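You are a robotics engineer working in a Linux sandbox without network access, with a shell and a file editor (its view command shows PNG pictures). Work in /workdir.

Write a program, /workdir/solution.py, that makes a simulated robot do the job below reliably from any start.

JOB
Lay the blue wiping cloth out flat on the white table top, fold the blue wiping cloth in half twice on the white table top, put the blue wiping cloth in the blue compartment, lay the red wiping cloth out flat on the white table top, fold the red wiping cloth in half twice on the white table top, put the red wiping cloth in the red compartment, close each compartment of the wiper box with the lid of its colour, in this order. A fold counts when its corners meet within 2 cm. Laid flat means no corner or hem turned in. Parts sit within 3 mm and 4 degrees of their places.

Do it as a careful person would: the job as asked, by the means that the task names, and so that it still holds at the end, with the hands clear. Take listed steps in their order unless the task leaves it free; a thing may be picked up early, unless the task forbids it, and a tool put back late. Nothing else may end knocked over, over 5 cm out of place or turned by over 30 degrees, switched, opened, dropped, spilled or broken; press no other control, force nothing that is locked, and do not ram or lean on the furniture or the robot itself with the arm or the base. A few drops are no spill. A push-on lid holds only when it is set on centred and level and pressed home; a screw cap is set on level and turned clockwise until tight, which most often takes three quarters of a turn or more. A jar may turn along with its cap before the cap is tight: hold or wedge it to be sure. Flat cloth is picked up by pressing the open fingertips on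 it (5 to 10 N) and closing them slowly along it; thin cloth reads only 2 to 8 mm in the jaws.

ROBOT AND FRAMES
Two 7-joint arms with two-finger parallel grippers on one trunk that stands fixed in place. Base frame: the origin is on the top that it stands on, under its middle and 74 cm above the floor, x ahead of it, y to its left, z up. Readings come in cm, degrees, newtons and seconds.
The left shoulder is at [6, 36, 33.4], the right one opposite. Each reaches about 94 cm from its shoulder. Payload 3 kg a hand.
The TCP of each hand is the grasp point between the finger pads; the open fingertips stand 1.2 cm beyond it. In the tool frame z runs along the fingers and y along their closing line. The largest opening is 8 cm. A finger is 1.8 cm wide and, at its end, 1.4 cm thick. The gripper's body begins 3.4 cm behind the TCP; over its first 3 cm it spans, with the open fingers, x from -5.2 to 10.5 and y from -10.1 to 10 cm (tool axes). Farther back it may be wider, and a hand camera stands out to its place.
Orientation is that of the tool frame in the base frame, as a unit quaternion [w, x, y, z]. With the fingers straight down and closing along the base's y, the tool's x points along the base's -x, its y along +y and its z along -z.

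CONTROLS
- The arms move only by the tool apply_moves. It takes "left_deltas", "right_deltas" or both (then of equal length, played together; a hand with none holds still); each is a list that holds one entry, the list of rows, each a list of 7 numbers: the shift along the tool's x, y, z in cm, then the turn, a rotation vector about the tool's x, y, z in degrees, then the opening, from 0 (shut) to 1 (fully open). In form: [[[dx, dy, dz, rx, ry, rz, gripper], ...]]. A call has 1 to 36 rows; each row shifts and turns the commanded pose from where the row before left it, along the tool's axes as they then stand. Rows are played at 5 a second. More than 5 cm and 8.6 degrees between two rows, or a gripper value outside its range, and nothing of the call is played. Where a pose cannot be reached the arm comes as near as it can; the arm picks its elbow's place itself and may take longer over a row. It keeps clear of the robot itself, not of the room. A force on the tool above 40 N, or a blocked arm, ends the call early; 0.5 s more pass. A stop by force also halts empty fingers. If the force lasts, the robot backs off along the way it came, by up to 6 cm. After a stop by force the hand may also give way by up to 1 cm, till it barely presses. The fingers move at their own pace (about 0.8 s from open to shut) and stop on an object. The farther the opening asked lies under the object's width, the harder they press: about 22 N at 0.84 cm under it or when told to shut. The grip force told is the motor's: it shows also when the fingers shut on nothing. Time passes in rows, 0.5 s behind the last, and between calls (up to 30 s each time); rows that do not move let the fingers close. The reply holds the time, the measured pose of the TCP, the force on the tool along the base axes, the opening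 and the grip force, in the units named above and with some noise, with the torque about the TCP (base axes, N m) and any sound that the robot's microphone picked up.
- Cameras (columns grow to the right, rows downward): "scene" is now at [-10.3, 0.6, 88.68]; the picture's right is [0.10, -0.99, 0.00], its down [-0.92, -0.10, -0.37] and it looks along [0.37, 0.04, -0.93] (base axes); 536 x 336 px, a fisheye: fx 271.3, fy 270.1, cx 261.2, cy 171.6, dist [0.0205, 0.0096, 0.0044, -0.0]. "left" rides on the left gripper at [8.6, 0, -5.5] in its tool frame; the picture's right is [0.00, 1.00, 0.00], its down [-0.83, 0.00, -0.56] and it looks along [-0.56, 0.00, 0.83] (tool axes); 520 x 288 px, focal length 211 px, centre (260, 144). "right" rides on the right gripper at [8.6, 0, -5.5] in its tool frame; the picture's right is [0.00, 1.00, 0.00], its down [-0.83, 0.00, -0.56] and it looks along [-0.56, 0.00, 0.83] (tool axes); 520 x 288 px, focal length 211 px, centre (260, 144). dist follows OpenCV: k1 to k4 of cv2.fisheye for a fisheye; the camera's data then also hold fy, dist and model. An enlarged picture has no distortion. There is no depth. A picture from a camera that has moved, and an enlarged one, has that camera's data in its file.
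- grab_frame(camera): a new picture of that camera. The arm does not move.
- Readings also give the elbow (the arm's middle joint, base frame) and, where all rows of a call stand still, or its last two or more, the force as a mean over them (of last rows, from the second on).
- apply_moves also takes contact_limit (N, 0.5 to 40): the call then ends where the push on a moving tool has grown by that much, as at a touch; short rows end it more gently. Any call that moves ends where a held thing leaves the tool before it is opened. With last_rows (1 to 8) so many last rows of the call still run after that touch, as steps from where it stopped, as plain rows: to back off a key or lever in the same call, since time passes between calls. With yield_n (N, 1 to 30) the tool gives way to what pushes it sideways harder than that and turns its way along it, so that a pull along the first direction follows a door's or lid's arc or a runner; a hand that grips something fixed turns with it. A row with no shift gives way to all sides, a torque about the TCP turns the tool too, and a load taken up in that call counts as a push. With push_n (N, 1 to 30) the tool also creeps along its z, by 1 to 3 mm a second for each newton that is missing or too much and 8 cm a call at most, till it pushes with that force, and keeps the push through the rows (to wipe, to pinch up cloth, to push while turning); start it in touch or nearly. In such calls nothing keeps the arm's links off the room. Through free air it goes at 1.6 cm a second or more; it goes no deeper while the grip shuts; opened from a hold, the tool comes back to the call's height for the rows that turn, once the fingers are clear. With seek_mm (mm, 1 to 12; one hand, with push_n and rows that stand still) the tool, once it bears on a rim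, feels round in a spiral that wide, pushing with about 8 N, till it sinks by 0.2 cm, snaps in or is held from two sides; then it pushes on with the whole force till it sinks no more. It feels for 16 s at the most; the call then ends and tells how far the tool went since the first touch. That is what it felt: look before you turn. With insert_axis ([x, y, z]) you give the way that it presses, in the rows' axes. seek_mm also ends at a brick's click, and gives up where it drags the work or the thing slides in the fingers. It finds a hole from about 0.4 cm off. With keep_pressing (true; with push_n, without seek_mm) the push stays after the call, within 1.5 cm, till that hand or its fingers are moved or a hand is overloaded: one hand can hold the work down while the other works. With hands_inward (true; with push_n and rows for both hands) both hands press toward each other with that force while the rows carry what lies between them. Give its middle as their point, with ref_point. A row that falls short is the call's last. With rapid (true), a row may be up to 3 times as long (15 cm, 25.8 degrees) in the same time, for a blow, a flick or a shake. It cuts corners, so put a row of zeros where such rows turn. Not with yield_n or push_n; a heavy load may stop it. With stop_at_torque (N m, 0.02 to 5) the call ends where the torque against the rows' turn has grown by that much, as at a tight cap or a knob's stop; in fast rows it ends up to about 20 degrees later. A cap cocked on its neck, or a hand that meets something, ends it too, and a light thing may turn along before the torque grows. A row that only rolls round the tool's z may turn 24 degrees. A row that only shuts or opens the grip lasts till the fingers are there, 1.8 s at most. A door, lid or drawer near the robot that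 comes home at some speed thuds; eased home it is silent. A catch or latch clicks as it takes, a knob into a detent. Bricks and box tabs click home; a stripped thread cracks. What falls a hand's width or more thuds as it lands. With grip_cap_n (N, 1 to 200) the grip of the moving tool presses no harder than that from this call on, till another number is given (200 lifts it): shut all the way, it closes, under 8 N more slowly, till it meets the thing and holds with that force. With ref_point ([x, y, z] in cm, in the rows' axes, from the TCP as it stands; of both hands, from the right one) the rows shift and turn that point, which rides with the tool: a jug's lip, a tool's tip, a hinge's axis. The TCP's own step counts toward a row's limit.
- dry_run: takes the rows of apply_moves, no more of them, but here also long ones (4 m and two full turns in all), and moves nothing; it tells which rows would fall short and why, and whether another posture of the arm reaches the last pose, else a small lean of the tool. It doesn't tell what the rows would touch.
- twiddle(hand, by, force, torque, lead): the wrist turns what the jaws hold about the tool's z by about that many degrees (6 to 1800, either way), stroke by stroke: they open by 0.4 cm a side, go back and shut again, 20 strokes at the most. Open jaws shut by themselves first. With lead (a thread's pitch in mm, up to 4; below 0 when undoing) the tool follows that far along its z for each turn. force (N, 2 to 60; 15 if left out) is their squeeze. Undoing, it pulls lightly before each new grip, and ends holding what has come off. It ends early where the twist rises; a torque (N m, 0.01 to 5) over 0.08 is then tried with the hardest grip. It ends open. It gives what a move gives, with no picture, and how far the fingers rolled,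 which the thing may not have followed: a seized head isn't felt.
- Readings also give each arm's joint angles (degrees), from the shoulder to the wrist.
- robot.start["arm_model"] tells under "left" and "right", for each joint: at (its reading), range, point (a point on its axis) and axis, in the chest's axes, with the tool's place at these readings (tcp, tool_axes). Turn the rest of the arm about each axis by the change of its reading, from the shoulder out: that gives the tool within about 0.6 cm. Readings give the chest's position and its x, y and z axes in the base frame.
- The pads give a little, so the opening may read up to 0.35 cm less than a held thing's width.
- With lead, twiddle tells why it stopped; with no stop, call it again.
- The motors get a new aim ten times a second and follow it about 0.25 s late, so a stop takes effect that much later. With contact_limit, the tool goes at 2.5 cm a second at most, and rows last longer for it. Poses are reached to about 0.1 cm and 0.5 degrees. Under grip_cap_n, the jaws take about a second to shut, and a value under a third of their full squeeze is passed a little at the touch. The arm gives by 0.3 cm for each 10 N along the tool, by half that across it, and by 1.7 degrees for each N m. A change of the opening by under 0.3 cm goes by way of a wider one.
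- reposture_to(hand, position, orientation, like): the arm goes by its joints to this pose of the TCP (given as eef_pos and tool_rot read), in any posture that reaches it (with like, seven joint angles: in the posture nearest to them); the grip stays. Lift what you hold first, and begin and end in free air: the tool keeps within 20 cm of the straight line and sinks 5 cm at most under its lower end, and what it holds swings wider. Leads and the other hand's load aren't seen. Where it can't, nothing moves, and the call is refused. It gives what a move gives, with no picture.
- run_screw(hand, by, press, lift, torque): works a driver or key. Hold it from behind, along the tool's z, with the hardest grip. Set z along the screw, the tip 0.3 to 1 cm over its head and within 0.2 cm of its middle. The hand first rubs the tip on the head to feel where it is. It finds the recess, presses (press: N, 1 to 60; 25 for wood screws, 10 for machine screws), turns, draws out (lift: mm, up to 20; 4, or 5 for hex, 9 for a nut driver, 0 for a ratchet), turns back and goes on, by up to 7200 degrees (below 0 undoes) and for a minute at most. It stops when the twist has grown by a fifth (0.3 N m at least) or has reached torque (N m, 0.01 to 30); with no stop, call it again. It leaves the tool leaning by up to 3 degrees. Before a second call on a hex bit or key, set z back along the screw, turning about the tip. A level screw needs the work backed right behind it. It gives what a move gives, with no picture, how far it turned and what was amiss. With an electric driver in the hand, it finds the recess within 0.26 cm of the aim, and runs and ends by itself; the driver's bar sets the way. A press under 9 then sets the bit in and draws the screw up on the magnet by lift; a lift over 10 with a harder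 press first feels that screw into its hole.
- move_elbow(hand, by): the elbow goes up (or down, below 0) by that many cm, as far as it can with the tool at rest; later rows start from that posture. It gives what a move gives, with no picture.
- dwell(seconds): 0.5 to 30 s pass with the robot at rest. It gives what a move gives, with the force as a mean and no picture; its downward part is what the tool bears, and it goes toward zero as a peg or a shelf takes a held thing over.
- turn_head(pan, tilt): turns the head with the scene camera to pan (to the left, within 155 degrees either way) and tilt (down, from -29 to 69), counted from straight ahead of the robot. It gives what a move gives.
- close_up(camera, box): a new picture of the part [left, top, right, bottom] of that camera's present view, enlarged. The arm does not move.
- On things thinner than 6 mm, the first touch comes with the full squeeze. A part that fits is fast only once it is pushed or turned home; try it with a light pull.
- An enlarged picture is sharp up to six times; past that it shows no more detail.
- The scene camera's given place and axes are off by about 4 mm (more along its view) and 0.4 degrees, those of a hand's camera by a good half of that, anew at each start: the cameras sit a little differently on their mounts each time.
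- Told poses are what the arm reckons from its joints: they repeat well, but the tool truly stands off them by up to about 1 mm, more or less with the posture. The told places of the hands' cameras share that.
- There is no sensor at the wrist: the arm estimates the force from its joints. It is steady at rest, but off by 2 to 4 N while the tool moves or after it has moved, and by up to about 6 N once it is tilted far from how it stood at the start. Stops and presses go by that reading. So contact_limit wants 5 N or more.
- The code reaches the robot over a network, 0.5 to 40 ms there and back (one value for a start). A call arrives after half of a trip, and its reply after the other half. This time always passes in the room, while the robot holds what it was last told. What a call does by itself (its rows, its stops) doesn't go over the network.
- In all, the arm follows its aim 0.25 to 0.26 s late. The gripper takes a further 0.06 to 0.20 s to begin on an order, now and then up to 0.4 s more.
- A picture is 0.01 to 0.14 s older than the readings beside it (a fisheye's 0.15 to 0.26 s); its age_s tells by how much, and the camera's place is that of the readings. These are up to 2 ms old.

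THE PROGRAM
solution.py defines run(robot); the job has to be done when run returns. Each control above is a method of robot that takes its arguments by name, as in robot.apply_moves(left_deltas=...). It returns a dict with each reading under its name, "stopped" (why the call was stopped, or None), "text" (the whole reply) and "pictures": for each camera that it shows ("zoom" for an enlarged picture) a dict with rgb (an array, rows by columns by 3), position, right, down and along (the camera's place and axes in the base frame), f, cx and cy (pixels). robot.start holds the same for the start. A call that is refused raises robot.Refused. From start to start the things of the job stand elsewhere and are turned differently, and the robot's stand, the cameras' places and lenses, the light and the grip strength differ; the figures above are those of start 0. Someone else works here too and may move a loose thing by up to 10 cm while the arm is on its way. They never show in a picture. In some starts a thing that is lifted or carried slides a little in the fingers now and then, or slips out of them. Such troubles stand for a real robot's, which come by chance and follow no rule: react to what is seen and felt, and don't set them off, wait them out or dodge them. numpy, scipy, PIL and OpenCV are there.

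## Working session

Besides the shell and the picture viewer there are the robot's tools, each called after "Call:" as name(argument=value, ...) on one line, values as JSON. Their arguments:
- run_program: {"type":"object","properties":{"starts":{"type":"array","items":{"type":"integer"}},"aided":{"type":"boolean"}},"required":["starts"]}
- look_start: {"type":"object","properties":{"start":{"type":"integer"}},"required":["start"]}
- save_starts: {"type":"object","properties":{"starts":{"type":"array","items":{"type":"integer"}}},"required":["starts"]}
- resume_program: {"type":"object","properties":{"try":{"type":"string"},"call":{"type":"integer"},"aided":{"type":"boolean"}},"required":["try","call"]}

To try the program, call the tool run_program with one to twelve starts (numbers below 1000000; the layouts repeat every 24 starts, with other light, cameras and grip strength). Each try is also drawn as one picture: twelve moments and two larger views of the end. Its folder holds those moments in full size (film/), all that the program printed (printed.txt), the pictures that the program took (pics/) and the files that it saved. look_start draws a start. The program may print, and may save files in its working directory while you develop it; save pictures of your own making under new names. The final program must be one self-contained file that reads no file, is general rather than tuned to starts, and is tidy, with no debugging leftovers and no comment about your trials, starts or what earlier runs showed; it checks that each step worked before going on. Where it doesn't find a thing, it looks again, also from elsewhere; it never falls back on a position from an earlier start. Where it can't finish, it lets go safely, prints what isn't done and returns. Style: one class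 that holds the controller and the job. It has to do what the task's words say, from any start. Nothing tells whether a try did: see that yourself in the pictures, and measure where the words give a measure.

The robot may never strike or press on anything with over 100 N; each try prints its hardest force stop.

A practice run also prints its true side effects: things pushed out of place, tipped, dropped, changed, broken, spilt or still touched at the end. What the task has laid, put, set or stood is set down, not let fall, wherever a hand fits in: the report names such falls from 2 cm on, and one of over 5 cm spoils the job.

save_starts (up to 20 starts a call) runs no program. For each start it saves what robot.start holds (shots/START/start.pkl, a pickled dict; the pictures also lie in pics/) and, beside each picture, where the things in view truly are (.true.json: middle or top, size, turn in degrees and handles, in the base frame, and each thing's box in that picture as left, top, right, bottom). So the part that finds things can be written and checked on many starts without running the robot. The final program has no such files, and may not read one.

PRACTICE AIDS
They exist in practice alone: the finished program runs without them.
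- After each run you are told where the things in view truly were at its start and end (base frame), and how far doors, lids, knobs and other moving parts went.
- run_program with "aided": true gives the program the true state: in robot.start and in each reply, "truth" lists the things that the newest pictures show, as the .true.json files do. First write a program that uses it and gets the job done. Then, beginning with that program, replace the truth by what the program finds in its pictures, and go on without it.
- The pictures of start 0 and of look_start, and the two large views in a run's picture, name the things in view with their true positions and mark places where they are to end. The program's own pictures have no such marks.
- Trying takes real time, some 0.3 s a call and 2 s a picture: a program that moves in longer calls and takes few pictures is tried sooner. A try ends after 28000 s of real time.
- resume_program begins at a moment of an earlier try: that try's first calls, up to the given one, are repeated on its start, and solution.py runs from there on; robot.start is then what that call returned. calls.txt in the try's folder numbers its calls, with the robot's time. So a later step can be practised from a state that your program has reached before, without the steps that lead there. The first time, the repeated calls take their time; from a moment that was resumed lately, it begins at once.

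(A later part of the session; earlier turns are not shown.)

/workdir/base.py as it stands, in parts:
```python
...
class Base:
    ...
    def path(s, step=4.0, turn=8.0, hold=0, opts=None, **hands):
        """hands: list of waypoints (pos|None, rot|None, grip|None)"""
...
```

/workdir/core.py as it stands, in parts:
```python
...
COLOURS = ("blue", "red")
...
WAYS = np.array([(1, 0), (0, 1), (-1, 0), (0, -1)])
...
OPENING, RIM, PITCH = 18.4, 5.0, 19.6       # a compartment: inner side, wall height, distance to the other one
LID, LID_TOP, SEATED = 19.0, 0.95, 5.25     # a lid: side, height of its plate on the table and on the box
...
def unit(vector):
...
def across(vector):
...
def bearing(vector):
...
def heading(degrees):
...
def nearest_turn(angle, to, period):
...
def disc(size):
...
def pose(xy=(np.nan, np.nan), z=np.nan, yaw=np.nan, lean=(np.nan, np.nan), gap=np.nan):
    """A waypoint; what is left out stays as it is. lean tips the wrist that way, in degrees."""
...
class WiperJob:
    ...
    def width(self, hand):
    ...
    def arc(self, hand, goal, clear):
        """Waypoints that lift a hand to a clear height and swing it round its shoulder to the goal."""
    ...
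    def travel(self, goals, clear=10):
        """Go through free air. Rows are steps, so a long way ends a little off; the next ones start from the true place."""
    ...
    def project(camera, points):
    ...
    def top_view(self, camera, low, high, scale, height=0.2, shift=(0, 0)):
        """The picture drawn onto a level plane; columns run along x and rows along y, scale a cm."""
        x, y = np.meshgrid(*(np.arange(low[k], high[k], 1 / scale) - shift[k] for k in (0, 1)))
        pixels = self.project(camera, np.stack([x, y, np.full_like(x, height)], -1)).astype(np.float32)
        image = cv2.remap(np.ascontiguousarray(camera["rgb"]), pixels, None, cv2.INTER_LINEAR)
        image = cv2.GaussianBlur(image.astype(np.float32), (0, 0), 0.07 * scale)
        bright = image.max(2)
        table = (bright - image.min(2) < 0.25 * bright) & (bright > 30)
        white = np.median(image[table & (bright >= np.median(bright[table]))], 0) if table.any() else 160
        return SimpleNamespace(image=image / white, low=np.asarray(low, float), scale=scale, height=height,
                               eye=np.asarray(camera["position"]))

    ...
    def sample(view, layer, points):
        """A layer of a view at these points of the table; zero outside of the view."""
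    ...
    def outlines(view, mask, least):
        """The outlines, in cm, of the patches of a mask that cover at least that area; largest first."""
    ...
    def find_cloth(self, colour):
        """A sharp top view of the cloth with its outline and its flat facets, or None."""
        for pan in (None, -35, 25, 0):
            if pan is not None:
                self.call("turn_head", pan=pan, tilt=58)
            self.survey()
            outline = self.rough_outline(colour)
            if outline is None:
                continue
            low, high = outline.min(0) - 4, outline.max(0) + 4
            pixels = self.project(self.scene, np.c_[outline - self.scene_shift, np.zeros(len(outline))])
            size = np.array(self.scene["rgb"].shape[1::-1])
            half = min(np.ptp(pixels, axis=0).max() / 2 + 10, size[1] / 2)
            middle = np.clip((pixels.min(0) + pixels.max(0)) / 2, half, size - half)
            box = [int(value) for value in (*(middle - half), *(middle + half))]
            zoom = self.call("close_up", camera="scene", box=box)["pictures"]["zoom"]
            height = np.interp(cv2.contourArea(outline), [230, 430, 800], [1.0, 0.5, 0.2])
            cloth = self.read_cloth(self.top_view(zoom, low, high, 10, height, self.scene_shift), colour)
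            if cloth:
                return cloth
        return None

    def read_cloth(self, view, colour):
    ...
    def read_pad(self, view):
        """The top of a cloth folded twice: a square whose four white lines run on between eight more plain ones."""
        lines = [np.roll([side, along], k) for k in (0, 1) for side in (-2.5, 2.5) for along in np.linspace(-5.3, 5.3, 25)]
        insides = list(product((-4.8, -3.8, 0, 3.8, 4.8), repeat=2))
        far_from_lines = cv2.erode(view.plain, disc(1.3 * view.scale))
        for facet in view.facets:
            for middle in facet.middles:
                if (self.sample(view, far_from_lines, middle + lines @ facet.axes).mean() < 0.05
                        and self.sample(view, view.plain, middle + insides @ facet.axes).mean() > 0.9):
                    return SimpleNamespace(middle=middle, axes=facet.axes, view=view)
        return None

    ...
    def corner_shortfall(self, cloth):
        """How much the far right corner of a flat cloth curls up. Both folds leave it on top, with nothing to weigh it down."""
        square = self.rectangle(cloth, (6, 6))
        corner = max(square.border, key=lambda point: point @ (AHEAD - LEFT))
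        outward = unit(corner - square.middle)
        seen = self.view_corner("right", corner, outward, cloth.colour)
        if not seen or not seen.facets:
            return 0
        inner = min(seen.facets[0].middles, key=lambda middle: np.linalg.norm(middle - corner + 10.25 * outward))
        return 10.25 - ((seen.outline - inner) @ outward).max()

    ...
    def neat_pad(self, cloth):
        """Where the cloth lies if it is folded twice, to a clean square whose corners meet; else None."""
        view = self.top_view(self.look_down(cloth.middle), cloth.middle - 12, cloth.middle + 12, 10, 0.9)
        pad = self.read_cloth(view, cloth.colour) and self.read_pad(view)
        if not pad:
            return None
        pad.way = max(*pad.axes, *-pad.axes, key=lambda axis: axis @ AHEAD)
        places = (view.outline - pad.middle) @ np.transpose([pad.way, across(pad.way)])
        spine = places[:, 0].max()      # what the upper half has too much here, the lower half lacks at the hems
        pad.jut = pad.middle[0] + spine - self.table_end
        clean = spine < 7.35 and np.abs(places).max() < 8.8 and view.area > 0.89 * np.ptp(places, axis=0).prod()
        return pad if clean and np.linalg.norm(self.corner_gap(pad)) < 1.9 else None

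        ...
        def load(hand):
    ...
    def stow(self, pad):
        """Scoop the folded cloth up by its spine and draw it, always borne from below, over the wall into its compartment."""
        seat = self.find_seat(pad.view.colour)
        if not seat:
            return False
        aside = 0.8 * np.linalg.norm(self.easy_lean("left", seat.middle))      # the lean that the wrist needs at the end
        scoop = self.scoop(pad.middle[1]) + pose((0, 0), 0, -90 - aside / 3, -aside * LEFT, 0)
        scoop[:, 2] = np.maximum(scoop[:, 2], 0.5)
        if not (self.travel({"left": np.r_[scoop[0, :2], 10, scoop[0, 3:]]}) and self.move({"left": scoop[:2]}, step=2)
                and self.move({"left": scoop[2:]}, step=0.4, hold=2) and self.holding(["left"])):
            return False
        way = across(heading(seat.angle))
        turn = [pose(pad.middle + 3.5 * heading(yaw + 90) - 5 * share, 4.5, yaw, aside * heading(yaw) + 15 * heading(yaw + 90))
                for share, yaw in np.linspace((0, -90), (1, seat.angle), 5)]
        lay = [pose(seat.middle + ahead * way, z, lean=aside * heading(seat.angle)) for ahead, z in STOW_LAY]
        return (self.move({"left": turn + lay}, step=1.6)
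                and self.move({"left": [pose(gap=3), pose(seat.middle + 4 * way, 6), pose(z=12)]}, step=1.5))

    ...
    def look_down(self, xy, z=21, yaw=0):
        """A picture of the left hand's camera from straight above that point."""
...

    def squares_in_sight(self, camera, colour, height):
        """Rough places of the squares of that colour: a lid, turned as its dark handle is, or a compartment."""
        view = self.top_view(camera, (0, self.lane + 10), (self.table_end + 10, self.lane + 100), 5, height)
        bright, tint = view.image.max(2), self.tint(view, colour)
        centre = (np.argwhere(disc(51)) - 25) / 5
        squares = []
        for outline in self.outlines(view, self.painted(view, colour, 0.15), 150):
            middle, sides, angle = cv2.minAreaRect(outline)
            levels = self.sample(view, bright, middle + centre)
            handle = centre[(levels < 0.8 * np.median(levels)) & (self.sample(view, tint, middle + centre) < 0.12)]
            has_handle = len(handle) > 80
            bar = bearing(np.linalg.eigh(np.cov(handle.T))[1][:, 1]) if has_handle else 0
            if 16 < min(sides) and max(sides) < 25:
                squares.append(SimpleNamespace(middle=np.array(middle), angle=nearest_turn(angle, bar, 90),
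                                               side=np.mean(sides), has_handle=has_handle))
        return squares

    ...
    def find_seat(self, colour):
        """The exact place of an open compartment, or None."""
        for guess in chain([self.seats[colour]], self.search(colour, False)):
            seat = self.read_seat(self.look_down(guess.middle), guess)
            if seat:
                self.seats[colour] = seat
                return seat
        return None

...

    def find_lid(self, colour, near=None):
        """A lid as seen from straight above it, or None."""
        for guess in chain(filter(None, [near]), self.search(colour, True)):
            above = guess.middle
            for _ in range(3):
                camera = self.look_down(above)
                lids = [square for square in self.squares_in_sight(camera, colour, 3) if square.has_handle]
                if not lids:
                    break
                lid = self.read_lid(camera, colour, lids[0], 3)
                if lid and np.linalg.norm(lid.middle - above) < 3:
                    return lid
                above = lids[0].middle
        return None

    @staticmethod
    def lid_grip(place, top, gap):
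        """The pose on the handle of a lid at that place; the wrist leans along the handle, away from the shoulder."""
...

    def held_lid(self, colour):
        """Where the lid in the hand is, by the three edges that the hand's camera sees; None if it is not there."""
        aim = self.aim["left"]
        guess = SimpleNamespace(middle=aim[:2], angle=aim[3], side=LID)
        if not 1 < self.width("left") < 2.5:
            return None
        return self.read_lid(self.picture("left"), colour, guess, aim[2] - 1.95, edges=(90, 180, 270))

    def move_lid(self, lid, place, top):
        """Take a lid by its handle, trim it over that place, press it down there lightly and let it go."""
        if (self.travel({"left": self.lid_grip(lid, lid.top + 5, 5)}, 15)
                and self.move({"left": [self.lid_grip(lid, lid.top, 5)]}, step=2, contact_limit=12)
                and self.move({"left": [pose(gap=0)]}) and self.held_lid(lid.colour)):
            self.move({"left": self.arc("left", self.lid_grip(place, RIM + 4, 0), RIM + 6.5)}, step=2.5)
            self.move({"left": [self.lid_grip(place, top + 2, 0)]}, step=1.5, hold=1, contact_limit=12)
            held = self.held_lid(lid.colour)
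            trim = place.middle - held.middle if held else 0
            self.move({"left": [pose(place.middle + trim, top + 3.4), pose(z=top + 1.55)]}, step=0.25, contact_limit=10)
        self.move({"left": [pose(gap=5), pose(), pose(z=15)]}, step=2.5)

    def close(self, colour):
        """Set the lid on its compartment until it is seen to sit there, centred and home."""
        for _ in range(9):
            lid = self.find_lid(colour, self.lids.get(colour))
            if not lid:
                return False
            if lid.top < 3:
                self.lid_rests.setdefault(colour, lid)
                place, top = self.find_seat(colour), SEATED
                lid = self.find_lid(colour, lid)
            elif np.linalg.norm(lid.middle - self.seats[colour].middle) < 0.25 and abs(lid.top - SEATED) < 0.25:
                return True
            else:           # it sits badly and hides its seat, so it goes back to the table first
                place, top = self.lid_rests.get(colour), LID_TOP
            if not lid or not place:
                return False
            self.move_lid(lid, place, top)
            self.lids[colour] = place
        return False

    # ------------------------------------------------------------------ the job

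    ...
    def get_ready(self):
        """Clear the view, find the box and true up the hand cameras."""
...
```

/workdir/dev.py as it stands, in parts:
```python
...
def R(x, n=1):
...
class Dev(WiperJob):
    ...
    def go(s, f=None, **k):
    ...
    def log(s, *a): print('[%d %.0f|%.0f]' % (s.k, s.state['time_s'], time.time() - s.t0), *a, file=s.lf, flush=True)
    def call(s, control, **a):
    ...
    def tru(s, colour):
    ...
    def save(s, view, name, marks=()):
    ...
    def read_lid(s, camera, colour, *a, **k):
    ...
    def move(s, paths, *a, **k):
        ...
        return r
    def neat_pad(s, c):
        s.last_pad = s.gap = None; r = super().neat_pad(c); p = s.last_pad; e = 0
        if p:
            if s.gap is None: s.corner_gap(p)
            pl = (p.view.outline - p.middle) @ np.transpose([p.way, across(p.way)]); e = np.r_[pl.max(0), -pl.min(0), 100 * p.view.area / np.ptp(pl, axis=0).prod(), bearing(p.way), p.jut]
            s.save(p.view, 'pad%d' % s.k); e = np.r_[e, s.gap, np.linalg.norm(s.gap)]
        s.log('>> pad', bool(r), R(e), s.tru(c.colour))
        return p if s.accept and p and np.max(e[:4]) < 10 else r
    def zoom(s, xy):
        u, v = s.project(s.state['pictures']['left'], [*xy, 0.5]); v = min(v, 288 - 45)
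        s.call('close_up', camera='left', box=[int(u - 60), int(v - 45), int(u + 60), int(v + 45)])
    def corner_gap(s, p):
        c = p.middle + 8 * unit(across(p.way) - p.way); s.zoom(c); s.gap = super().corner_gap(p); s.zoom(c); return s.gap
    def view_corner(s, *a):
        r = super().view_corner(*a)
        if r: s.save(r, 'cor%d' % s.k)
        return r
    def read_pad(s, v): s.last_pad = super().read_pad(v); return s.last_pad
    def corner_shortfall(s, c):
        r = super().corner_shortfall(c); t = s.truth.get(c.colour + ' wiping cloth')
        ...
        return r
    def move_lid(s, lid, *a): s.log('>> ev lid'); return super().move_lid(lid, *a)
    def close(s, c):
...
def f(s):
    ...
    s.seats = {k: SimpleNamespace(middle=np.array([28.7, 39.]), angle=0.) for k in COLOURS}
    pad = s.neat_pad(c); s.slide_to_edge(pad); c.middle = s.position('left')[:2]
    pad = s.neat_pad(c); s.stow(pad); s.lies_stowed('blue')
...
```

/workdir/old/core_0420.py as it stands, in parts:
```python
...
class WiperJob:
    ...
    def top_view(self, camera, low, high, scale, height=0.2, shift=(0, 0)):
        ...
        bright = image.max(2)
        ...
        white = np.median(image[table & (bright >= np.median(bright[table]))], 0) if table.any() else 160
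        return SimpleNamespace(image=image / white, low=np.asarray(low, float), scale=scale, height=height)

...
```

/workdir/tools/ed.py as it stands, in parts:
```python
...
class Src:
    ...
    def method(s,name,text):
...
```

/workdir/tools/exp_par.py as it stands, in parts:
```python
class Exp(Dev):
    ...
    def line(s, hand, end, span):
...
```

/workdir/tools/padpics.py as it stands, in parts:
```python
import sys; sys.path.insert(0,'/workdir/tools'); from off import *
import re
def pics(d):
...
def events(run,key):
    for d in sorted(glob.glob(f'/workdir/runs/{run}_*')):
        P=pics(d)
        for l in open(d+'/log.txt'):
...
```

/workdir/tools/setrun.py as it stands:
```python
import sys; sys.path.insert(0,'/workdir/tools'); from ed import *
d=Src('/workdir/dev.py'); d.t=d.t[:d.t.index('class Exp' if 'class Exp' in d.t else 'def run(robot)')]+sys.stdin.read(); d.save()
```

View /workdir/view/s.png

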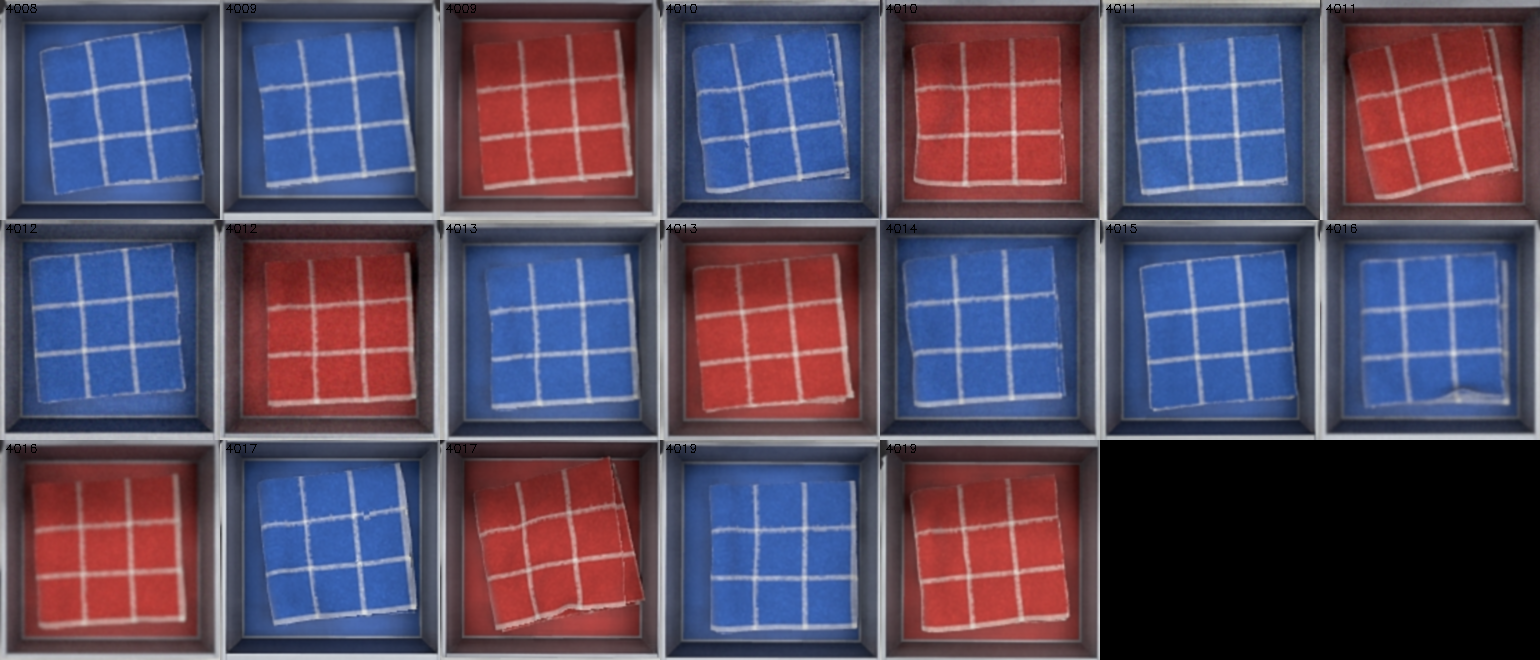

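```bash
cd /workdir && cat > /tmp/e4.py <<'EOF'
import sys; sys.path.insert(0,'/workdir/tools'); from ed import *
c=Src()
c.method('picture','''
    def picture(self, name, box=None):
        """A new picture, enlarged if a part is given, with the known error of its camera taken out."""
        if box is None:
            camera = dict(self.call("grab_frame", camera=name)["pictures"][name])
        else:
            camera = dict(self.call("close_up", camera=name, box=[int(value) for value in box])["pictures"]["zoom"])
        axes = [camera[key] for key in ("right", "down", "along")]
        camera["position"] = camera["position"] + self.hand_errors.get(name, np.zeros(3)) @ axes
        return camera

    def enlarge(self, name, camera, outline, margin):
        """A new picture of the part of that camera's view in which this outline on the table lies."""
        pixels = self.project(camera, np.c_[outline, np.zeros(len(outline))])
        size = np.array(camera["rgb"].shape[1::-1])
        half = min(np.ptp(pixels, axis=0).max() / 2 + margin, size[1] / 2)
        middle = np.clip((pixels.min(0) + pixels.max(0)) / 2, half, size - half)
        return self.picture(name, (*(middle - half), *(middle + half)))
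''')
c.rep('''            pixels = self.project(self.scene, np.c_[outline - self.scene_shift, np.zeros(len(outline))])
            size = np.array(self.scene["rgb"].shape[1::-1])
            half = min(np.ptp(pixels, axis=0).max() / 2 + 10, size[1] / 2)
            middle = np.clip((pixels.min(0) + pixels.max(0)) / 2, half, size - half)
            box = [int(value) for value in (*(middle - half), *(middle + half))]
            zoom = self.call("close_up", camera="scene", box=box)["pictures"]["zoom"]
''','''            zoom = self.enlarge("scene", self.scene, outline - self.scene_shift, 10)
''')
c.rep(''', height=height,
                               eye=np.asarray(camera["position"]))''',', height=height)')
c.method('view_corner','''
    def look_aslant(self, hand, corner, outward):
        """A picture of a hand's camera from beyond that corner, in which whatever stands up seems to lie farther in."""
        self.move({hand: self.arc(hand, pose(corner + 7 * outward, 15, bearing(-outward), (0, 0), 8), 15)}, hold=2)
        return self.picture(hand)
''')
c.rep('''        seen = self.view_corner("right", corner, outward, cloth.colour)
''','''        camera = self.look_aslant("right", corner, outward)
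        seen = self.read_cloth(self.top_view(camera, corner - 12, corner + 12, 10), cloth.colour)
''')
c.method('corner_gap','''
    def corner_tips(self, camera, corner, outward, colour):
        """Where the left hand sees the tips of a folded cloth on the table: that of the top layer, and the outermost."""
        zoom = self.enlarge("left", camera, corner - outward + 4 * WAYS, 20)
        view = self.top_view(zoom, corner - outward - 4, corner - outward + 4, 20)
        tint, edges = self.tint(view, colour), view.scale * np.hypot(*np.gradient(np.log(view.image.min(2) + 0.15)))
        top = cv2.morphologyEx(((tint > 0.15) & (edges < 0.6)).astype(np.uint8), cv2.MORPH_OPEN, disc(21))
        whole = cv2.morphologyEx(((tint > 0.07) | (edges > 0.8)).astype(np.uint8), cv2.MORPH_CLOSE, disc(11))
        return [line[np.argmax(line @ outward)] + blur * outward
                for mask, blur in ((top, 0.8), (whole, -0.4)) for line in self.outlines(view, mask, 2)[:1]]

    def corner_gap(self, pad, above):
        """How far the top corner of a folded cloth is from the bottom one; a second view gives its height."""
        outward = unit(across(pad.way) - pad.way)
        corner = pad.middle + 10.3 * outward
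        first = self.corner_tips(above, corner, outward, pad.colour)
        aslant = self.look_aslant("left", corner, outward)
        second = self.corner_tips(aslant, corner, outward, pad.colour)
        if len(first + second) < 4:
            return np.inf
        slopes = [(camera["position"][:2] - corner) / camera["position"][2] for camera in (above, aslant)]
        height = (first[0] - second[0]) @ outward / ((slopes[1] - slopes[0]) @ outward) + 0.15
        return np.linalg.norm([*(second[0] + height * slopes[1] - second[1]), height])
''')
c.rep("return SimpleNamespace(middle=middle, axes=facet.axes, view=view)","return SimpleNamespace(middle=middle, axes=facet.axes, colour=view.colour)")
c.rep("self.find_seat(pad.view.colour)","self.find_seat(pad.colour)")
c.rep('''        view = self.top_view(self.look_down(cloth.middle), cloth.middle - 12, cloth.middle + 12, 10, 0.9)
''','''        above = self.look_down(cloth.middle)
        view = self.top_view(above, cloth.middle - 12, cloth.middle + 12, 10, 0.9)
''')
c.rep('''        clean = spine < 7.35 and np.abs(places).max() < 8.8 and view.area > 0.89 * np.ptp(places, axis=0).prod()
        return pad if clean and np.linalg.norm(self.corner_gap(pad)) < 1.9 else None''',
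'''        clean = spine < 7.6 and np.abs(places).max() < 8.6
        return pad if clean and self.corner_gap(pad, above) < 1.9 else None''')
c.method('squares_in_sight','''
    def side_view(self, camera, height):
        """A top view of the part of the table where the box and the lids are."""
        return self.top_view(camera, (0, self.lane + 10), (self.table_end + 10, self.lane + 100), 5, height)

    def seats_in_sight(self, camera, colour):
        """Rough places of the squares of that colour that are about as large as a compartment."""
        view = self.side_view(camera, 1)
        squares = map(cv2.minAreaRect, self.outlines(view, self.painted(view, colour, 0.15), 150))
        return [SimpleNamespace(middle=np.array(middle), angle=nearest_turn(angle, 0, 90))
                for middle, sides, angle in squares if 16 < min(sides) and max(sides) < 25]

    def lids_in_sight(self, camera, colour):
        """Rough places of the lids of that colour, known by their handles: dark bars with the colour all round them."""
        view = self.side_view(camera, 4)
        painted, lids = self.painted(view, colour, 0.15), []
        for outline in self.outlines(view, 1 - painted, 5):
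            middle, sides, angle = cv2.minAreaRect(outline)
            ring = middle + 6.5 * heading(np.arange(0, 360, 10)).T
            if 4.5 < max(sides) < 11 and min(sides) < 5 and self.sample(view, painted, ring).mean() > 0.85:
                lids.append(SimpleNamespace(middle=np.array(middle), angle=angle + 90 * (sides[1] > sides[0]),
                                            side=LID, colour=colour, top=None))
        return lids
''')
c.method('search','''
    def search(self, finder, colour):
        """Look over the box and what lies beside it, from one place after the other."""
        for x, y in ((36, 24), (28, 38), (46, 36), (36, 8)):
            yield from finder(self.look_down(np.array([x, self.box_side + y]), 38), colour)
''')
c.rep("self.search(colour, False)","self.search(self.seats_in_sight, colour)")
c.method('find_lid','''
    def find_lid(self, colour, near=None):
        """A lid as seen from straight above it, or None. One that lies aslant is no square and has no known height."""
        for guess in chain(filter(None, [near]), self.search(self.lids_in_sight, colour)):
            above = guess.middle
            for _ in range(3):
                camera = self.look_down(above)
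                lids = self.lids_in_sight(camera, colour)
                if not lids:
                    break
                if np.linalg.norm(lids[0].middle - above) < 3:
                    return self.read_lid(camera, colour, lids[0], 3) or lids[0]
                above = lids[0].middle
        return None
''')
c.method('held_lid','''
    def held_lid(self, colour):
        """Where the lid in the hand is, by the three edges that the hand's camera sees; None if it is not level."""
        aim = self.aim["left"]
        guess = SimpleNamespace(middle=aim[:2], angle=aim[3], side=LID)
        return self.read_lid(self.picture("left"), colour, guess, aim[2] - 1.95, edges=(90, 180, 270))

    def take_lid(self, lid):
        """Grip a lid by its handle; where its height is not known, the fingertips feel for it."""
        if not self.travel({"left": self.lid_grip(lid, (lid.top or RIM + 3) + 5, 5)}, 15):
            return False
        arrived = self.move({"left": [self.lid_grip(lid, lid.top or LID_TOP, 5)]}, step=1, contact_limit=12 if lid.top else 6)
        return (arrived or not lid.top) and self.move({"left": [pose(gap=0)]}) and 1 < self.width("left") < 2.5
''')
c.method('move_lid','''
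    def move_lid(self, lid, place, top):
        """Carry a lid over that place, trim it, press it down there lightly and let it go."""
        over = self.lid_grip(place, RIM + 4, 0)
        if self.take_lid(lid) and self.move({"left": self.arc("left", over, self.aim["left"][2] + 8.6)}, step=2.5):
            self.move({"left": [self.lid_grip(place, top + 2, 0)]}, step=1.5, hold=1, contact_limit=12)
            held = self.held_lid(lid.colour)
            trim = place.middle - held.middle if held else 0
            self.move({"left": [pose(place.middle + trim, top + 3.4), pose(z=top + 1.55)]}, step=0.25, contact_limit=10)
        self.move({"left": [pose(gap=5), pose(), pose(z=15)]}, step=2.5)
''')
c.method('close','''
    def close(self, colour):
        """Set the lid on its compartment until it is seen to sit there, centred and home."""
        for _ in range(12):
            lid = self.find_lid(colour, self.lids.get(colour))
            if not lid:
                return False
            if lid.top and lid.top < 3:
                self.lid_rests.setdefault(colour, lid)
                place, top = self.find_seat(colour), SEATED
                lid = self.find_lid(colour, lid)
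            elif lid.top and np.abs([*(lid.middle - self.seats[colour].middle), lid.top - SEATED]).max() < 0.25:
                return True
            else:           # it lies aslant, or sits badly and hides its seat, so it goes back to the table first
                place, top = self.lid_rests.get(colour), LID_TOP
            if not lid or not place:
                return False
            self.move_lid(lid, place, top)
            self.lids[colour] = place
        return False
''')
c.save()
d=Src('/workdir/dev.py')
a=d.t.index("    def neat_pad"); b=d.t.index("    def corner_shortfall")
d.t=d.t[:a]+'''    def neat_pad(s, c):
        s.last_pad = None; s.gap = -1; r = super().neat_pad(c); p = s.last_pad; e = 0
        if p:
            pl = (p.view.outline - p.middle) @ np.transpose([p.way, across(p.way)]); e = np.r_[pl.max(0), -pl.min(0), 100 * p.view.area / np.ptp(pl, axis=0).prod(), bearing(p.way), p.jut, min(s.gap, 99)]
            s.save(p.view, 'pad%d' % s.k)
        s.log('>> pad', bool(r), R(e), s.tru(c.colour))
        return p if s.accept and p and np.max(e[:4]) < 10 else r
    def corner_gap(s, *a): s.gap = super().corner_gap(*a); return s.gap
    def read_pad(s, v):
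        s.last_pad = super().read_pad(v)
        if s.last_pad: s.last_pad.view = v
        return s.last_pad
'''+d.t[b:]
d.save()
EOF
python3 /tmp/e4.py; cat > /tmp/t6.py <<'EOF'
import sys; sys.path.insert(0,'/workdir/tools'); from padpics import *
E=[];bad=0
for run in ('091','094'):
  for d,k,P,l,c in events(run,'>> lid '):
    cam=load(P[k]); col=re.search(r'(blue|red) lid',l)[1]
    if cam['position'][2]<25: continue
    L=J.lids_in_sight(cam,col); old=json.loads(l.split()[4].replace('None','null'))
    r=L and J.read_lid(cam,col,L[0],3)
    if len(L)!=1 or bool(r)!=bool(old): print(d[-4:],k,len(L),bool(r),old)
    elif old: E.append([*(L[0].middle-old[:2]),nearest_turn(L[0].angle-old[2],0,180),*(r.middle-old[:2]),nearest_turn(r.angle-old[2],0,180)])
print(len(E),np.abs(E).max(0).round(2))
for run in ('091','094'):
  for d in sorted(glob.glob(f'runs/{run}_*')):
    for k,f in pics(d).items():
        if 'left' in f:
            cam=load(f)
            if cam['position'][2]>40: print(d[-2:],*[len(J.lids_in_sight(cam,c)) for c in COLOURS],sep='',end=' ')
EOF
python3 /tmp/t6.py; grep -B3 -A12 "ev lid" runs/094_start4013/log.txt | sed 's/ q .*//; s/wiper box.*//' | cut -c1-150| head -20; grep -A22 "blueOK@732" runs/094_start4016/log.txt | sed 's/ q .*//; s/wiper box.*//' | cut -c1-150 | tail -16
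```

```text
4016 363 0 False None
99 [0.56 0.51 2.46 0.47 0.45 0.19]
1211 1201 1311 1301 1611 1601 1711 1701 2211 2201 2311 2311 2301 0911 0901 1011 1001 1111 1101 1210 1200 1311 1311 1301 1611 1601 1711 1710 1710 1710 1710 1911 1901 [266 560|1679] >> seat [48.22,39.19,0.22,18.41] 
[267 563|1682] app l [20.72,61.49,21.22] F [0.0,1.0,-0.0] w 7.97
[268 563|1683] >> lid [16.96,61.59,178.62,0.96] blue lid [17.1,61.6,1.8] yaw 88.0 tilt 0 
[268 563|1683] >> ev lid
[269 564|1685] app l [16.62,61.46,8.22] F [0.0,0.0,0.0] w 4.96
[270 567|1687] app l [17.04,61.63,2.85] F [-1.0,-0.0,2.0] w 4.96
[271 568|1688] app l [17.03,61.63,2.85] F [-1.0,-0.0,2.0] w 0.0
[272 570|1690] app l [17.02,61.63,14.9] F [-1.0,1.0,-2.0] w 4.96
[273 574|1693] app l [52.42,39.26,20.73] F [-2.0,0.0,-0.0] w 7.74
[275 576|1696] app l [40.17,53.4,37.81] F [-0.0,-1.0,-0.0] w 7.74
[277 578|1699] app l [29.46,64.26,20.82] F [-1.0,-0.0,2.0] w 7.74
[278 578|1699] >> lid [25.48,64.44,177.89,0.96] blue lid [25.6,64.4,1.8] yaw 88.0 tilt 0 
[279 581|1702] app l [52.38,39.26,20.74] F [0.0,-0.0,0.0] w 7.74
[280 581|1703] >> seat [48.26,39.15,0.18,18.39] 
[281 584|1706] app l [29.54,64.49,20.82] F [-0.0,-1.0,-1.0] w 7.74
[282 584|1707] >> lid [25.48,64.45,177.91,0.96] blue lid [25.6,64.4,1.8] yaw 88.0 tilt 0 
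[282 584|1707] >> ev lid
[283 585|1708] app l [25.46,64.46,7.78] F [0.0,0.0,-1.0] w 4.96
[284 588|1711] app l [25.49,64.51,2.92] F [-0.0,-0.0,2.0] w 4.96
[285 589|1713] app l [25.49,64.51,2.93] F [-1.0,-1.0,4.0] w 1.79
[357 741|2318] >> lid [43.2,61.56,169.5,0.98] red lid [43.3,61.5,1.8] yaw 79.0 tilt 0 
[357 741|2318] >> ev lid
[358 743|2319] app l [43.2,61.52,7.99] F [0.0,-1.0,3.0] w 4.98
[359 746|2321] app l [43.2,61.59,2.94] F [-0.0,0.0,4.0] w 4.98
[360 747|2322] app l [43.19,61.58,2.93] F [2.0,-0.0,2.0] w 0.0
[361 749|2324] app l [43.17,61.54,15.01] F [-1.0,-0.0,1.0] w 5.03
[362 752|2325] app l [32.7,39.09,20.85] F [-1.0,0.0,4.0] w 8.0
[363 752|2326] >> lid None red lid [37.4,63.7,1.8] yaw 79.0 tilt 0 
[364 754|2327] app l [40.73,62.13,20.96] F [-0.0,-0.0,3.0] w 8.0
[365 754|2328] >> lid [37.37,63.77,169.06,0.95] red lid [37.4,63.7,1.8] yaw 79.0 tilt 0 
[366 756|2329] app l [32.71,39.07,20.87] F [1.0,-1.0,4.0] w 8.0
[367 756|2330] >> seat [28.66,39.13,-0.02,18.4] 
[368 759|2331] app l [41.34,63.73,20.97] F [2.0,-2.0,3.0] w 8.0
[369 759|2332] >> lid [37.39,63.79,169.1,0.97] red lid [37.4,63.7,1.8] yaw 79.0 tilt 0 
[369 759|2332] >> ev lid
[370 761|2333] app l [37.4,63.79,7.93] F [1.0,0.0,4.0] w 5.0
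```

```bash
cd /workdir && cat > tools/exp_l.py <<'EOF'
class Exp(Dev):
    done = ()
    def move_lid(s, lid, place, top):
        if lid.colour in s.done: return super().move_lid(lid, place, top)
        s.done += (lid.colour,); u = np.random.default_rng().uniform(0.25, 0.9)
        s.take_lid(lid); a = s.aim['left'].copy(); b = s.lid_grip(place, RIM + 4, 0); a[2] = 11.5; g = a + u * (b - a)
        s.move({'left': [a, g]}, step=2.5); s.move({'left': [pose(z=8)]}, step=0.5, contact_limit=6); s.move({'left': [pose(gap=5), pose(), pose(z=15)]}, step=2.5); s.log('>> ev drop%.2f' % u)
def f(s):
    s.get_ready(); s.close('blue'); s.close('red'); s.close('blue')
def run(robot):
    Exp(robot).go(f, cap=500)
EOF
python3 tools/setrun.py < tools/exp_l.py
```

```text
(no output)
```

Call:
run_program(starts=[4020,4021,4022,4023,4024,4025], aided=true)

```text
start 4020: the program ran to its end; ended at 175 s after 101 calls; force stops 0; side effects: none; picture: runs/097_start4020/film.png
truly, at the start (base frame, cm): blue wiping cloth middle [49.9, -23.0, 2.0], its own corners [[48.0, -23.5, 0.1], [48.6, -11.1, 0.1], [47.5, -26.8, 3.6], [58.3, -29.4, 0.1]], 25% lying open; white table top top [19.5, 11.0, 0.0], turned 90.0 degrees; blue compartment top [48.3, 39.0, 0.4], turned 90.0 degrees; red wiping cloth middle [21.9, -19.0, 1.4], its own corners [[25.6, -29.7, 0.1], [24.2, -20.0, 0.1], [24.7, -5.1, 0.1], [11.4, -25.3, 0.1]], 34% lying open; red compartment top [28.7, 39.0, 0.4], turned 90.0 degrees; blue lid middle [17.4, 62.9, 1.8], turned 95.0 degrees; red lid middle [45.8, 62.6, 1.8], turned -177.0 degrees
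truly, at the end (base frame, cm): blue wiping cloth middle [49.9, -23.0, 2.0], its own corners [[48.0, -23.5, 0.1], [48.6, -11.1, 0.1], [47.5, -26.8, 3.6], [58.3, -29.4, 0.1]], 25% lying open; white table top top [19.5, 11.0, 0.0], turned 90.0 degrees; red wiping cloth middle [21.9, -19.0, 1.4], its own corners [[25.6, -29.7, 0.1], [24.2, -20.0, 0.1], [24.7, -5.1, 0.1], [11.4, -25.3, 0.1]], 34% lying open; blue lid middle [48.4, 39.1, 6.1], turned 90.0 degrees; red lid middle [28.8, 39.0, 6.1], turned 90.0 degrees; wiper box middle [38.5, 39.0, 2.5], turned 90.0 degrees

start 4021: the program ran to its end; ended at 168 s after 101 calls; force stops 0; side effects: none; picture: runs/097_start4021/film.png
truly, at the start (base frame, cm): blue wiping cloth middle [47.7, -24.1, 1.7], its own corners [[47.6, -23.2, 0.1], [46.0, -10.6, 0.1], [43.1, -27.4, 3.8], [55.3, -31.1, 0.1]], 30% lying open; white table top top [19.5, 11.0, 0.0], turned 90.0 degrees; blue compartment top [48.3, 39.0, 0.4], turned 90.0 degrees; red wiping cloth middle [20.7, -20.1, 1.5], its own corners [[23.1, -30.2, 0.1], [23.3, -20.9, 0.1], [26.1, -8.3, 0.4], [10.8, -25.2, 0.1]], 31% lying open; red compartment top [28.7, 39.0, 0.4], turned 90.0 degrees; blue lid middle [21.9, 66.2, 1.8], turned 110.0 degrees; red lid middle [47.4, 64.4, 1.8], turned 88.0 degrees
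truly, at the end (base frame, cm): blue wiping cloth middle [47.7, -24.1, 1.7], its own corners [[47.6, -23.2, 0.1], [46.0, -10.6, 0.1], [43.1, -27.4, 3.8], [55.3, -31.1, 0.1]], 30% lying open; white table top top [19.5, 11.0, 0.0], turned 90.0 degrees; red wiping cloth middle [20.7, -20.1, 1.5], its own corners [[23.1, -30.2, 0.1], [23.3, -20.9, 0.1], [26.1, -8.3, 0.4], [10.8, -25.2, 0.1]], 31% lying open; blue lid middle [48.4, 38.9, 6.1], turned 90.0 degrees; red lid middle [28.7, 39.1, 6.1], turned 90.0 degrees; wiper box middle [38.5, 39.0, 2.5], turned 90.0 degrees

start 4022: the program ran to its end; ended at 168 s after 102 calls; force stops 0; side effects: none; picture: runs/097_start4022/film.png
truly, at the start (base frame, cm): blue wiping cloth middle [50.4, -18.5, 2.0], its own corners [[49.4, -19.1, 0.1], [43.7, -11.5, 4.1], [47.4, -22.1, 4.9], [60.1, -23.0, 0.1]], 24% lying open; white table top top [19.5, 11.0, 0.0], turned 90.0 degrees; blue compartment top [48.3, 39.0, 0.4], turned 90.0 degrees; red wiping cloth middle [25.6, -22.5, 1.6], its own corners [[23.4, -32.6, 0.1], [27.4, -24.4, 0.1], [35.1, -12.6, 0.4], [16.7, -25.0, 0.1]], 27% lying open; red compartment top [28.7, 39.0, 0.4], turned 90.0 degrees; blue lid middle [22.4, 63.8, 1.8], turned 88.0 degrees; red lid middle [49.8, 63.8, 1.8], turned 89.0 degrees; wiper box middle [38.5, 39.0, 2.5], turned 90.0 degrees
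truly, at the end (base frame, cm): blue wiping cloth middle [50.4, -18.5, 2.0], its own corners [[49.4, -19.1, 0.1], [43.7, -11.5, 4.1], [47.4, -22.1, 4.9], [60.1, -23.0, 0.1]], 24% lying open; white table top top [19.5, 11.0, 0.0], turned 90.0 degrees; red wiping cloth middle [25.6, -22.5, 1.6], its own corners [[23.4, -32.6, 0.1], [27.4, -24.4, 0.1], [35.1, -12.6, 0.4], [16.7, -25.0, 0.1]], 27% lying open; blue lid middle [48.3, 38.9, 6.1], turned 90.0 degrees; red lid middle [28.6, 39.0, 6.1], turned 90.0 degrees; wiper box middle [38.5, 39.0, 2.5], turned 90.0 degrees

start 4023: the program ran to its end; ended at 172 s after 100 calls; force stops 0; side effects: none; picture: runs/097_start4023/film.png
truly, at the start (base frame, cm): blue wiping cloth middle [50.5, -25.9, 1.8], its own corners [[49.8, -25.8, 0.8], [48.8, -14.8, 0.1], [46.7, -29.0, 4.4], [59.2, -32.4, 0.1]], 27% lying open; white table top top [19.5, 11.0, 0.0], turned 90.0 degrees; blue compartment top [48.3, 39.0, 0.4], turned 90.0 degrees; red wiping cloth middle [25.0, -18.3, 1.7], its own corners [[29.1, -29.1, 0.1], [27.4, -19.0, 0.1], [30.4, -5.9, 0.3], [13.1, -22.2, 0.1]], 30% lying open; red compartment top [28.7, 39.0, 0.4], turned 90.0 degrees; blue lid middle [25.4, 62.7, 1.8], turned 0.0 degrees; red lid middle [48.9, 63.8, 1.8], turned 97.0 degrees; wiper box middle [38.5, 39.0, 2.5], turned 90.0 degrees
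truly, at the end (base frame, cm): blue wiping cloth middle [50.5, -25.9, 1.8], its own corners [[49.8, -25.8, 0.8], [48.8, -14.8, 0.1], [46.7, -29.0, 4.4], [59.2, -32.4, 0.1]], 27% lying open; white table top top [19.5, 11.0, 0.0], turned 90.0 degrees; red wiping cloth middle [25.0, -18.3, 1.7], its own corners [[29.1, -29.1, 0.1], [27.4, -19.0, 0.1], [30.4, -5.9, 0.3], [13.1, -22.2, 0.1]], 30% lying open; blue lid middle [48.3, 38.9, 6.1], turned -90.0 degrees; red lid middle [28.7, 38.9, 6.1], turned 90.0 degrees; wiper box middle [38.5, 39.0, 2.5], turned 90.0 degrees

start 4024: the program ran to its end; ended at 188 s after 115 calls; force stops 0; side effects: none; picture: runs/097_start4024/film.png
truly, at the start (base frame, cm): blue wiping cloth middle [48.5, -25.9, 1.8], its own corners [[47.6, -27.8, 0.1], [44.1, -15.1, 0.1], [46.3, -31.5, 1.8], [55.8, -33.2, 0.1]], 26% lying open; white table top top [19.5, 11.0, 0.0], turned 90.0 degrees; blue compartment top [48.3, 39.0, 0.4], turned 90.0 degrees; red wiping cloth middle [25.9, -16.7, 1.5], its own corners [[24.9, -26.0, 0.1], [28.0, -18.2, 0.1], [34.8, -6.1, 0.8], [15.2, -19.2, 0.1]], 31% lying open; red compartment top [28.7, 39.0, 0.4], turned 90.0 degrees; blue lid middle [18.9, 64.5, 1.8], turned 89.0 degrees; red lid middle [43.0, 61.5, 1.8], turned 85.0 degrees
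truly, at the end (base frame, cm): blue wiping cloth middle [48.5, -25.9, 1.8], its own corners [[47.6, -27.8, 0.1], [44.1, -15.1, 0.1], [46.3, -31.5, 1.8], [55.8, -33.2, 0.1]], 26% lying open; white table top top [19.5, 11.0, 0.0], turned 90.0 degrees; red wiping cloth middle [25.9, -16.7, 1.5], its own corners [[24.9, -26.0, 0.1], [28.0, -18.2, 0.1], [34.8, -6.1, 0.8], [15.2, -19.2, 0.1]], 31% lying open; blue lid middle [48.2, 39.0, 6.1], turned 90.0 degrees; red lid middle [28.7, 39.0, 6.1], turned 90.0 degrees; wiper box middle [38.5, 39.0, 2.5], turned 90.0 degrees

start 4025: the program ran to its end; ended at 165 s after 101 calls; force stops 0; side effects: none; picture: runs/097_start4025/film.png
truly, at the start (base frame, cm): blue wiping cloth middle [46.6, -15.6, 1.8], its own corners [[46.0, -15.1, 0.1], [43.8, -6.3, 4.0], [46.2, -19.2, 0.4], [55.6, -21.7, 0.1]], 25% lying open; white table top top [19.5, 11.0, 0.0], turned 90.0 degrees; blue compartment top [48.3, 39.0, 0.4], turned 90.0 degrees; red wiping cloth middle [18.0, -19.9, 1.4], its own corners [[19.1, -30.2, 0.1], [22.0, -21.3, 0.1], [24.2, -7.1, 0.1], [5.4, -20.5, 0.1]], 35% lying open; red compartment top [28.7, 39.0, 0.4], turned 90.0 degrees; blue lid middle [25.1, 63.9, 1.8], turned 89.0 degrees; red lid middle [48.6, 61.1, 1.8], turned 90.0 degrees; wiper box middle [38.5, 39.0, 2.5], turned 90.0 degrees
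truly, at the end (base frame, cm): blue wiping cloth middle [46.6, -15.6, 1.8], its own corners [[46.0, -15.1, 0.1], [43.8, -6.3, 4.0], [46.2, -19.2, 0.4], [55.6, -21.7, 0.1]], 25% lying open; white table top top [19.5, 11.0, 0.0], turned 90.0 degrees; red wiping cloth middle [18.0, -19.9, 1.4], its own corners [[19.1, -30.2, 0.1], [22.0, -21.3, 0.1], [24.2, -7.1, 0.1], [5.4, -20.5, 0.1]], 35% lying open; blue lid middle [48.4, 39.0, 6.1], turned 90.0 degrees; red lid middle [28.7, 38.9, 6.1], turned 90.0 degrees; wiper box middle [38.5, 39.0, 2.5], turned 90.0 degrees
```

```bash
cd /workdir; python3 tools/sm.py 097; for d in runs/097*; do echo ${d: -4} $(grep -B1 "ev lid" $d/log.txt | grep ">> lid" | sed 's/wiper.*//; s/.*>> lid //; s/yaw [-0-9.]* //; s/^\[[^]]*\]/ok/; s/ lid//' | tr '\n' ';'); done
```

```text
4020: drop0.35 lid !force35 !force40 lid !force54 blueOK@97 !force70 drop0.77 lid !force77 lid !force96 redOK@172 blueOK@175
4021: drop0.81 lid !force33 lid !force52 blueOK@96 !force68 drop0.60 lid !force77 !force82 lid redOK@165 blueOK@168
4022: !force27 drop0.47 lid !force36 !force41 lid !force55 blueOK@97 drop0.82 lid !force78 lid !force97 redOK@166 blueOK@168
4023: !force27 drop0.83 lid !force39 lid !force53 blueOK@101 !force69 drop0.77 lid !force76 lid !force95 redOK@170 blueOK@172
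4024: drop0.59 lid !force35 !force40 lid !force54 blueOK@100 !force70 drop0.80 lid !force82 lid lid !force110 redOK@186 blueOK@188
4025: drop0.69 lid !force33 lid !force52 blueOK@95 !force68 drop0.36 lid !force77 !force82 lid !force96 redOK@163 blueOK@165
4020 None blue [28.4,54.5,5.2] tilt 16 ;ok blue [17.5,63.4,1.8] tilt 0 ;None red [32.5,45.0,7.0] tilt 1 ;ok red [45.8,62.6,1.8] tilt 0 ;
4021 None blue [43.2,44.3,6.8] tilt 0 ;ok blue [22.3,65.4,1.8] tilt 0 ;None red [36.4,55.4,4.6] tilt 19 ;ok red [47.3,65.0,1.8] tilt 0 ;
4022 None blue [34.5,53.1,5.4] tilt 19 ;ok blue [22.4,63.9,1.8] tilt 0 ;None red [32.4,43.5,7.0] tilt 1 ;ok red [49.7,63.8,1.8] tilt 0 ;
4023 ok blue [44.4,43.3,6.8] tilt 0 ;ok blue [25.5,62.8,1.8] tilt 0 ;None red [33.3,44.8,7.0] tilt 1 ;ok red [48.8,63.7,1.8] tilt 0 ;
4024 None blue [36.1,51.9,5.7] tilt 20 ;ok blue [18.9,64.9,1.8] tilt 0 ;ok red [31.5,43.7,7.0] tilt 1 ;ok red [43.0,62.4,1.8] tilt 0 ;ok red [37.5,62.5,1.8] tilt 0 ;
4025 None blue [41.1,46.9,6.8] tilt 0 ;ok blue [25.2,64.0,1.8] tilt 0 ;None red [41.5,54.9,4.8] tilt 20 ;ok red [48.6,61.4,1.8] tilt 0 ;
```

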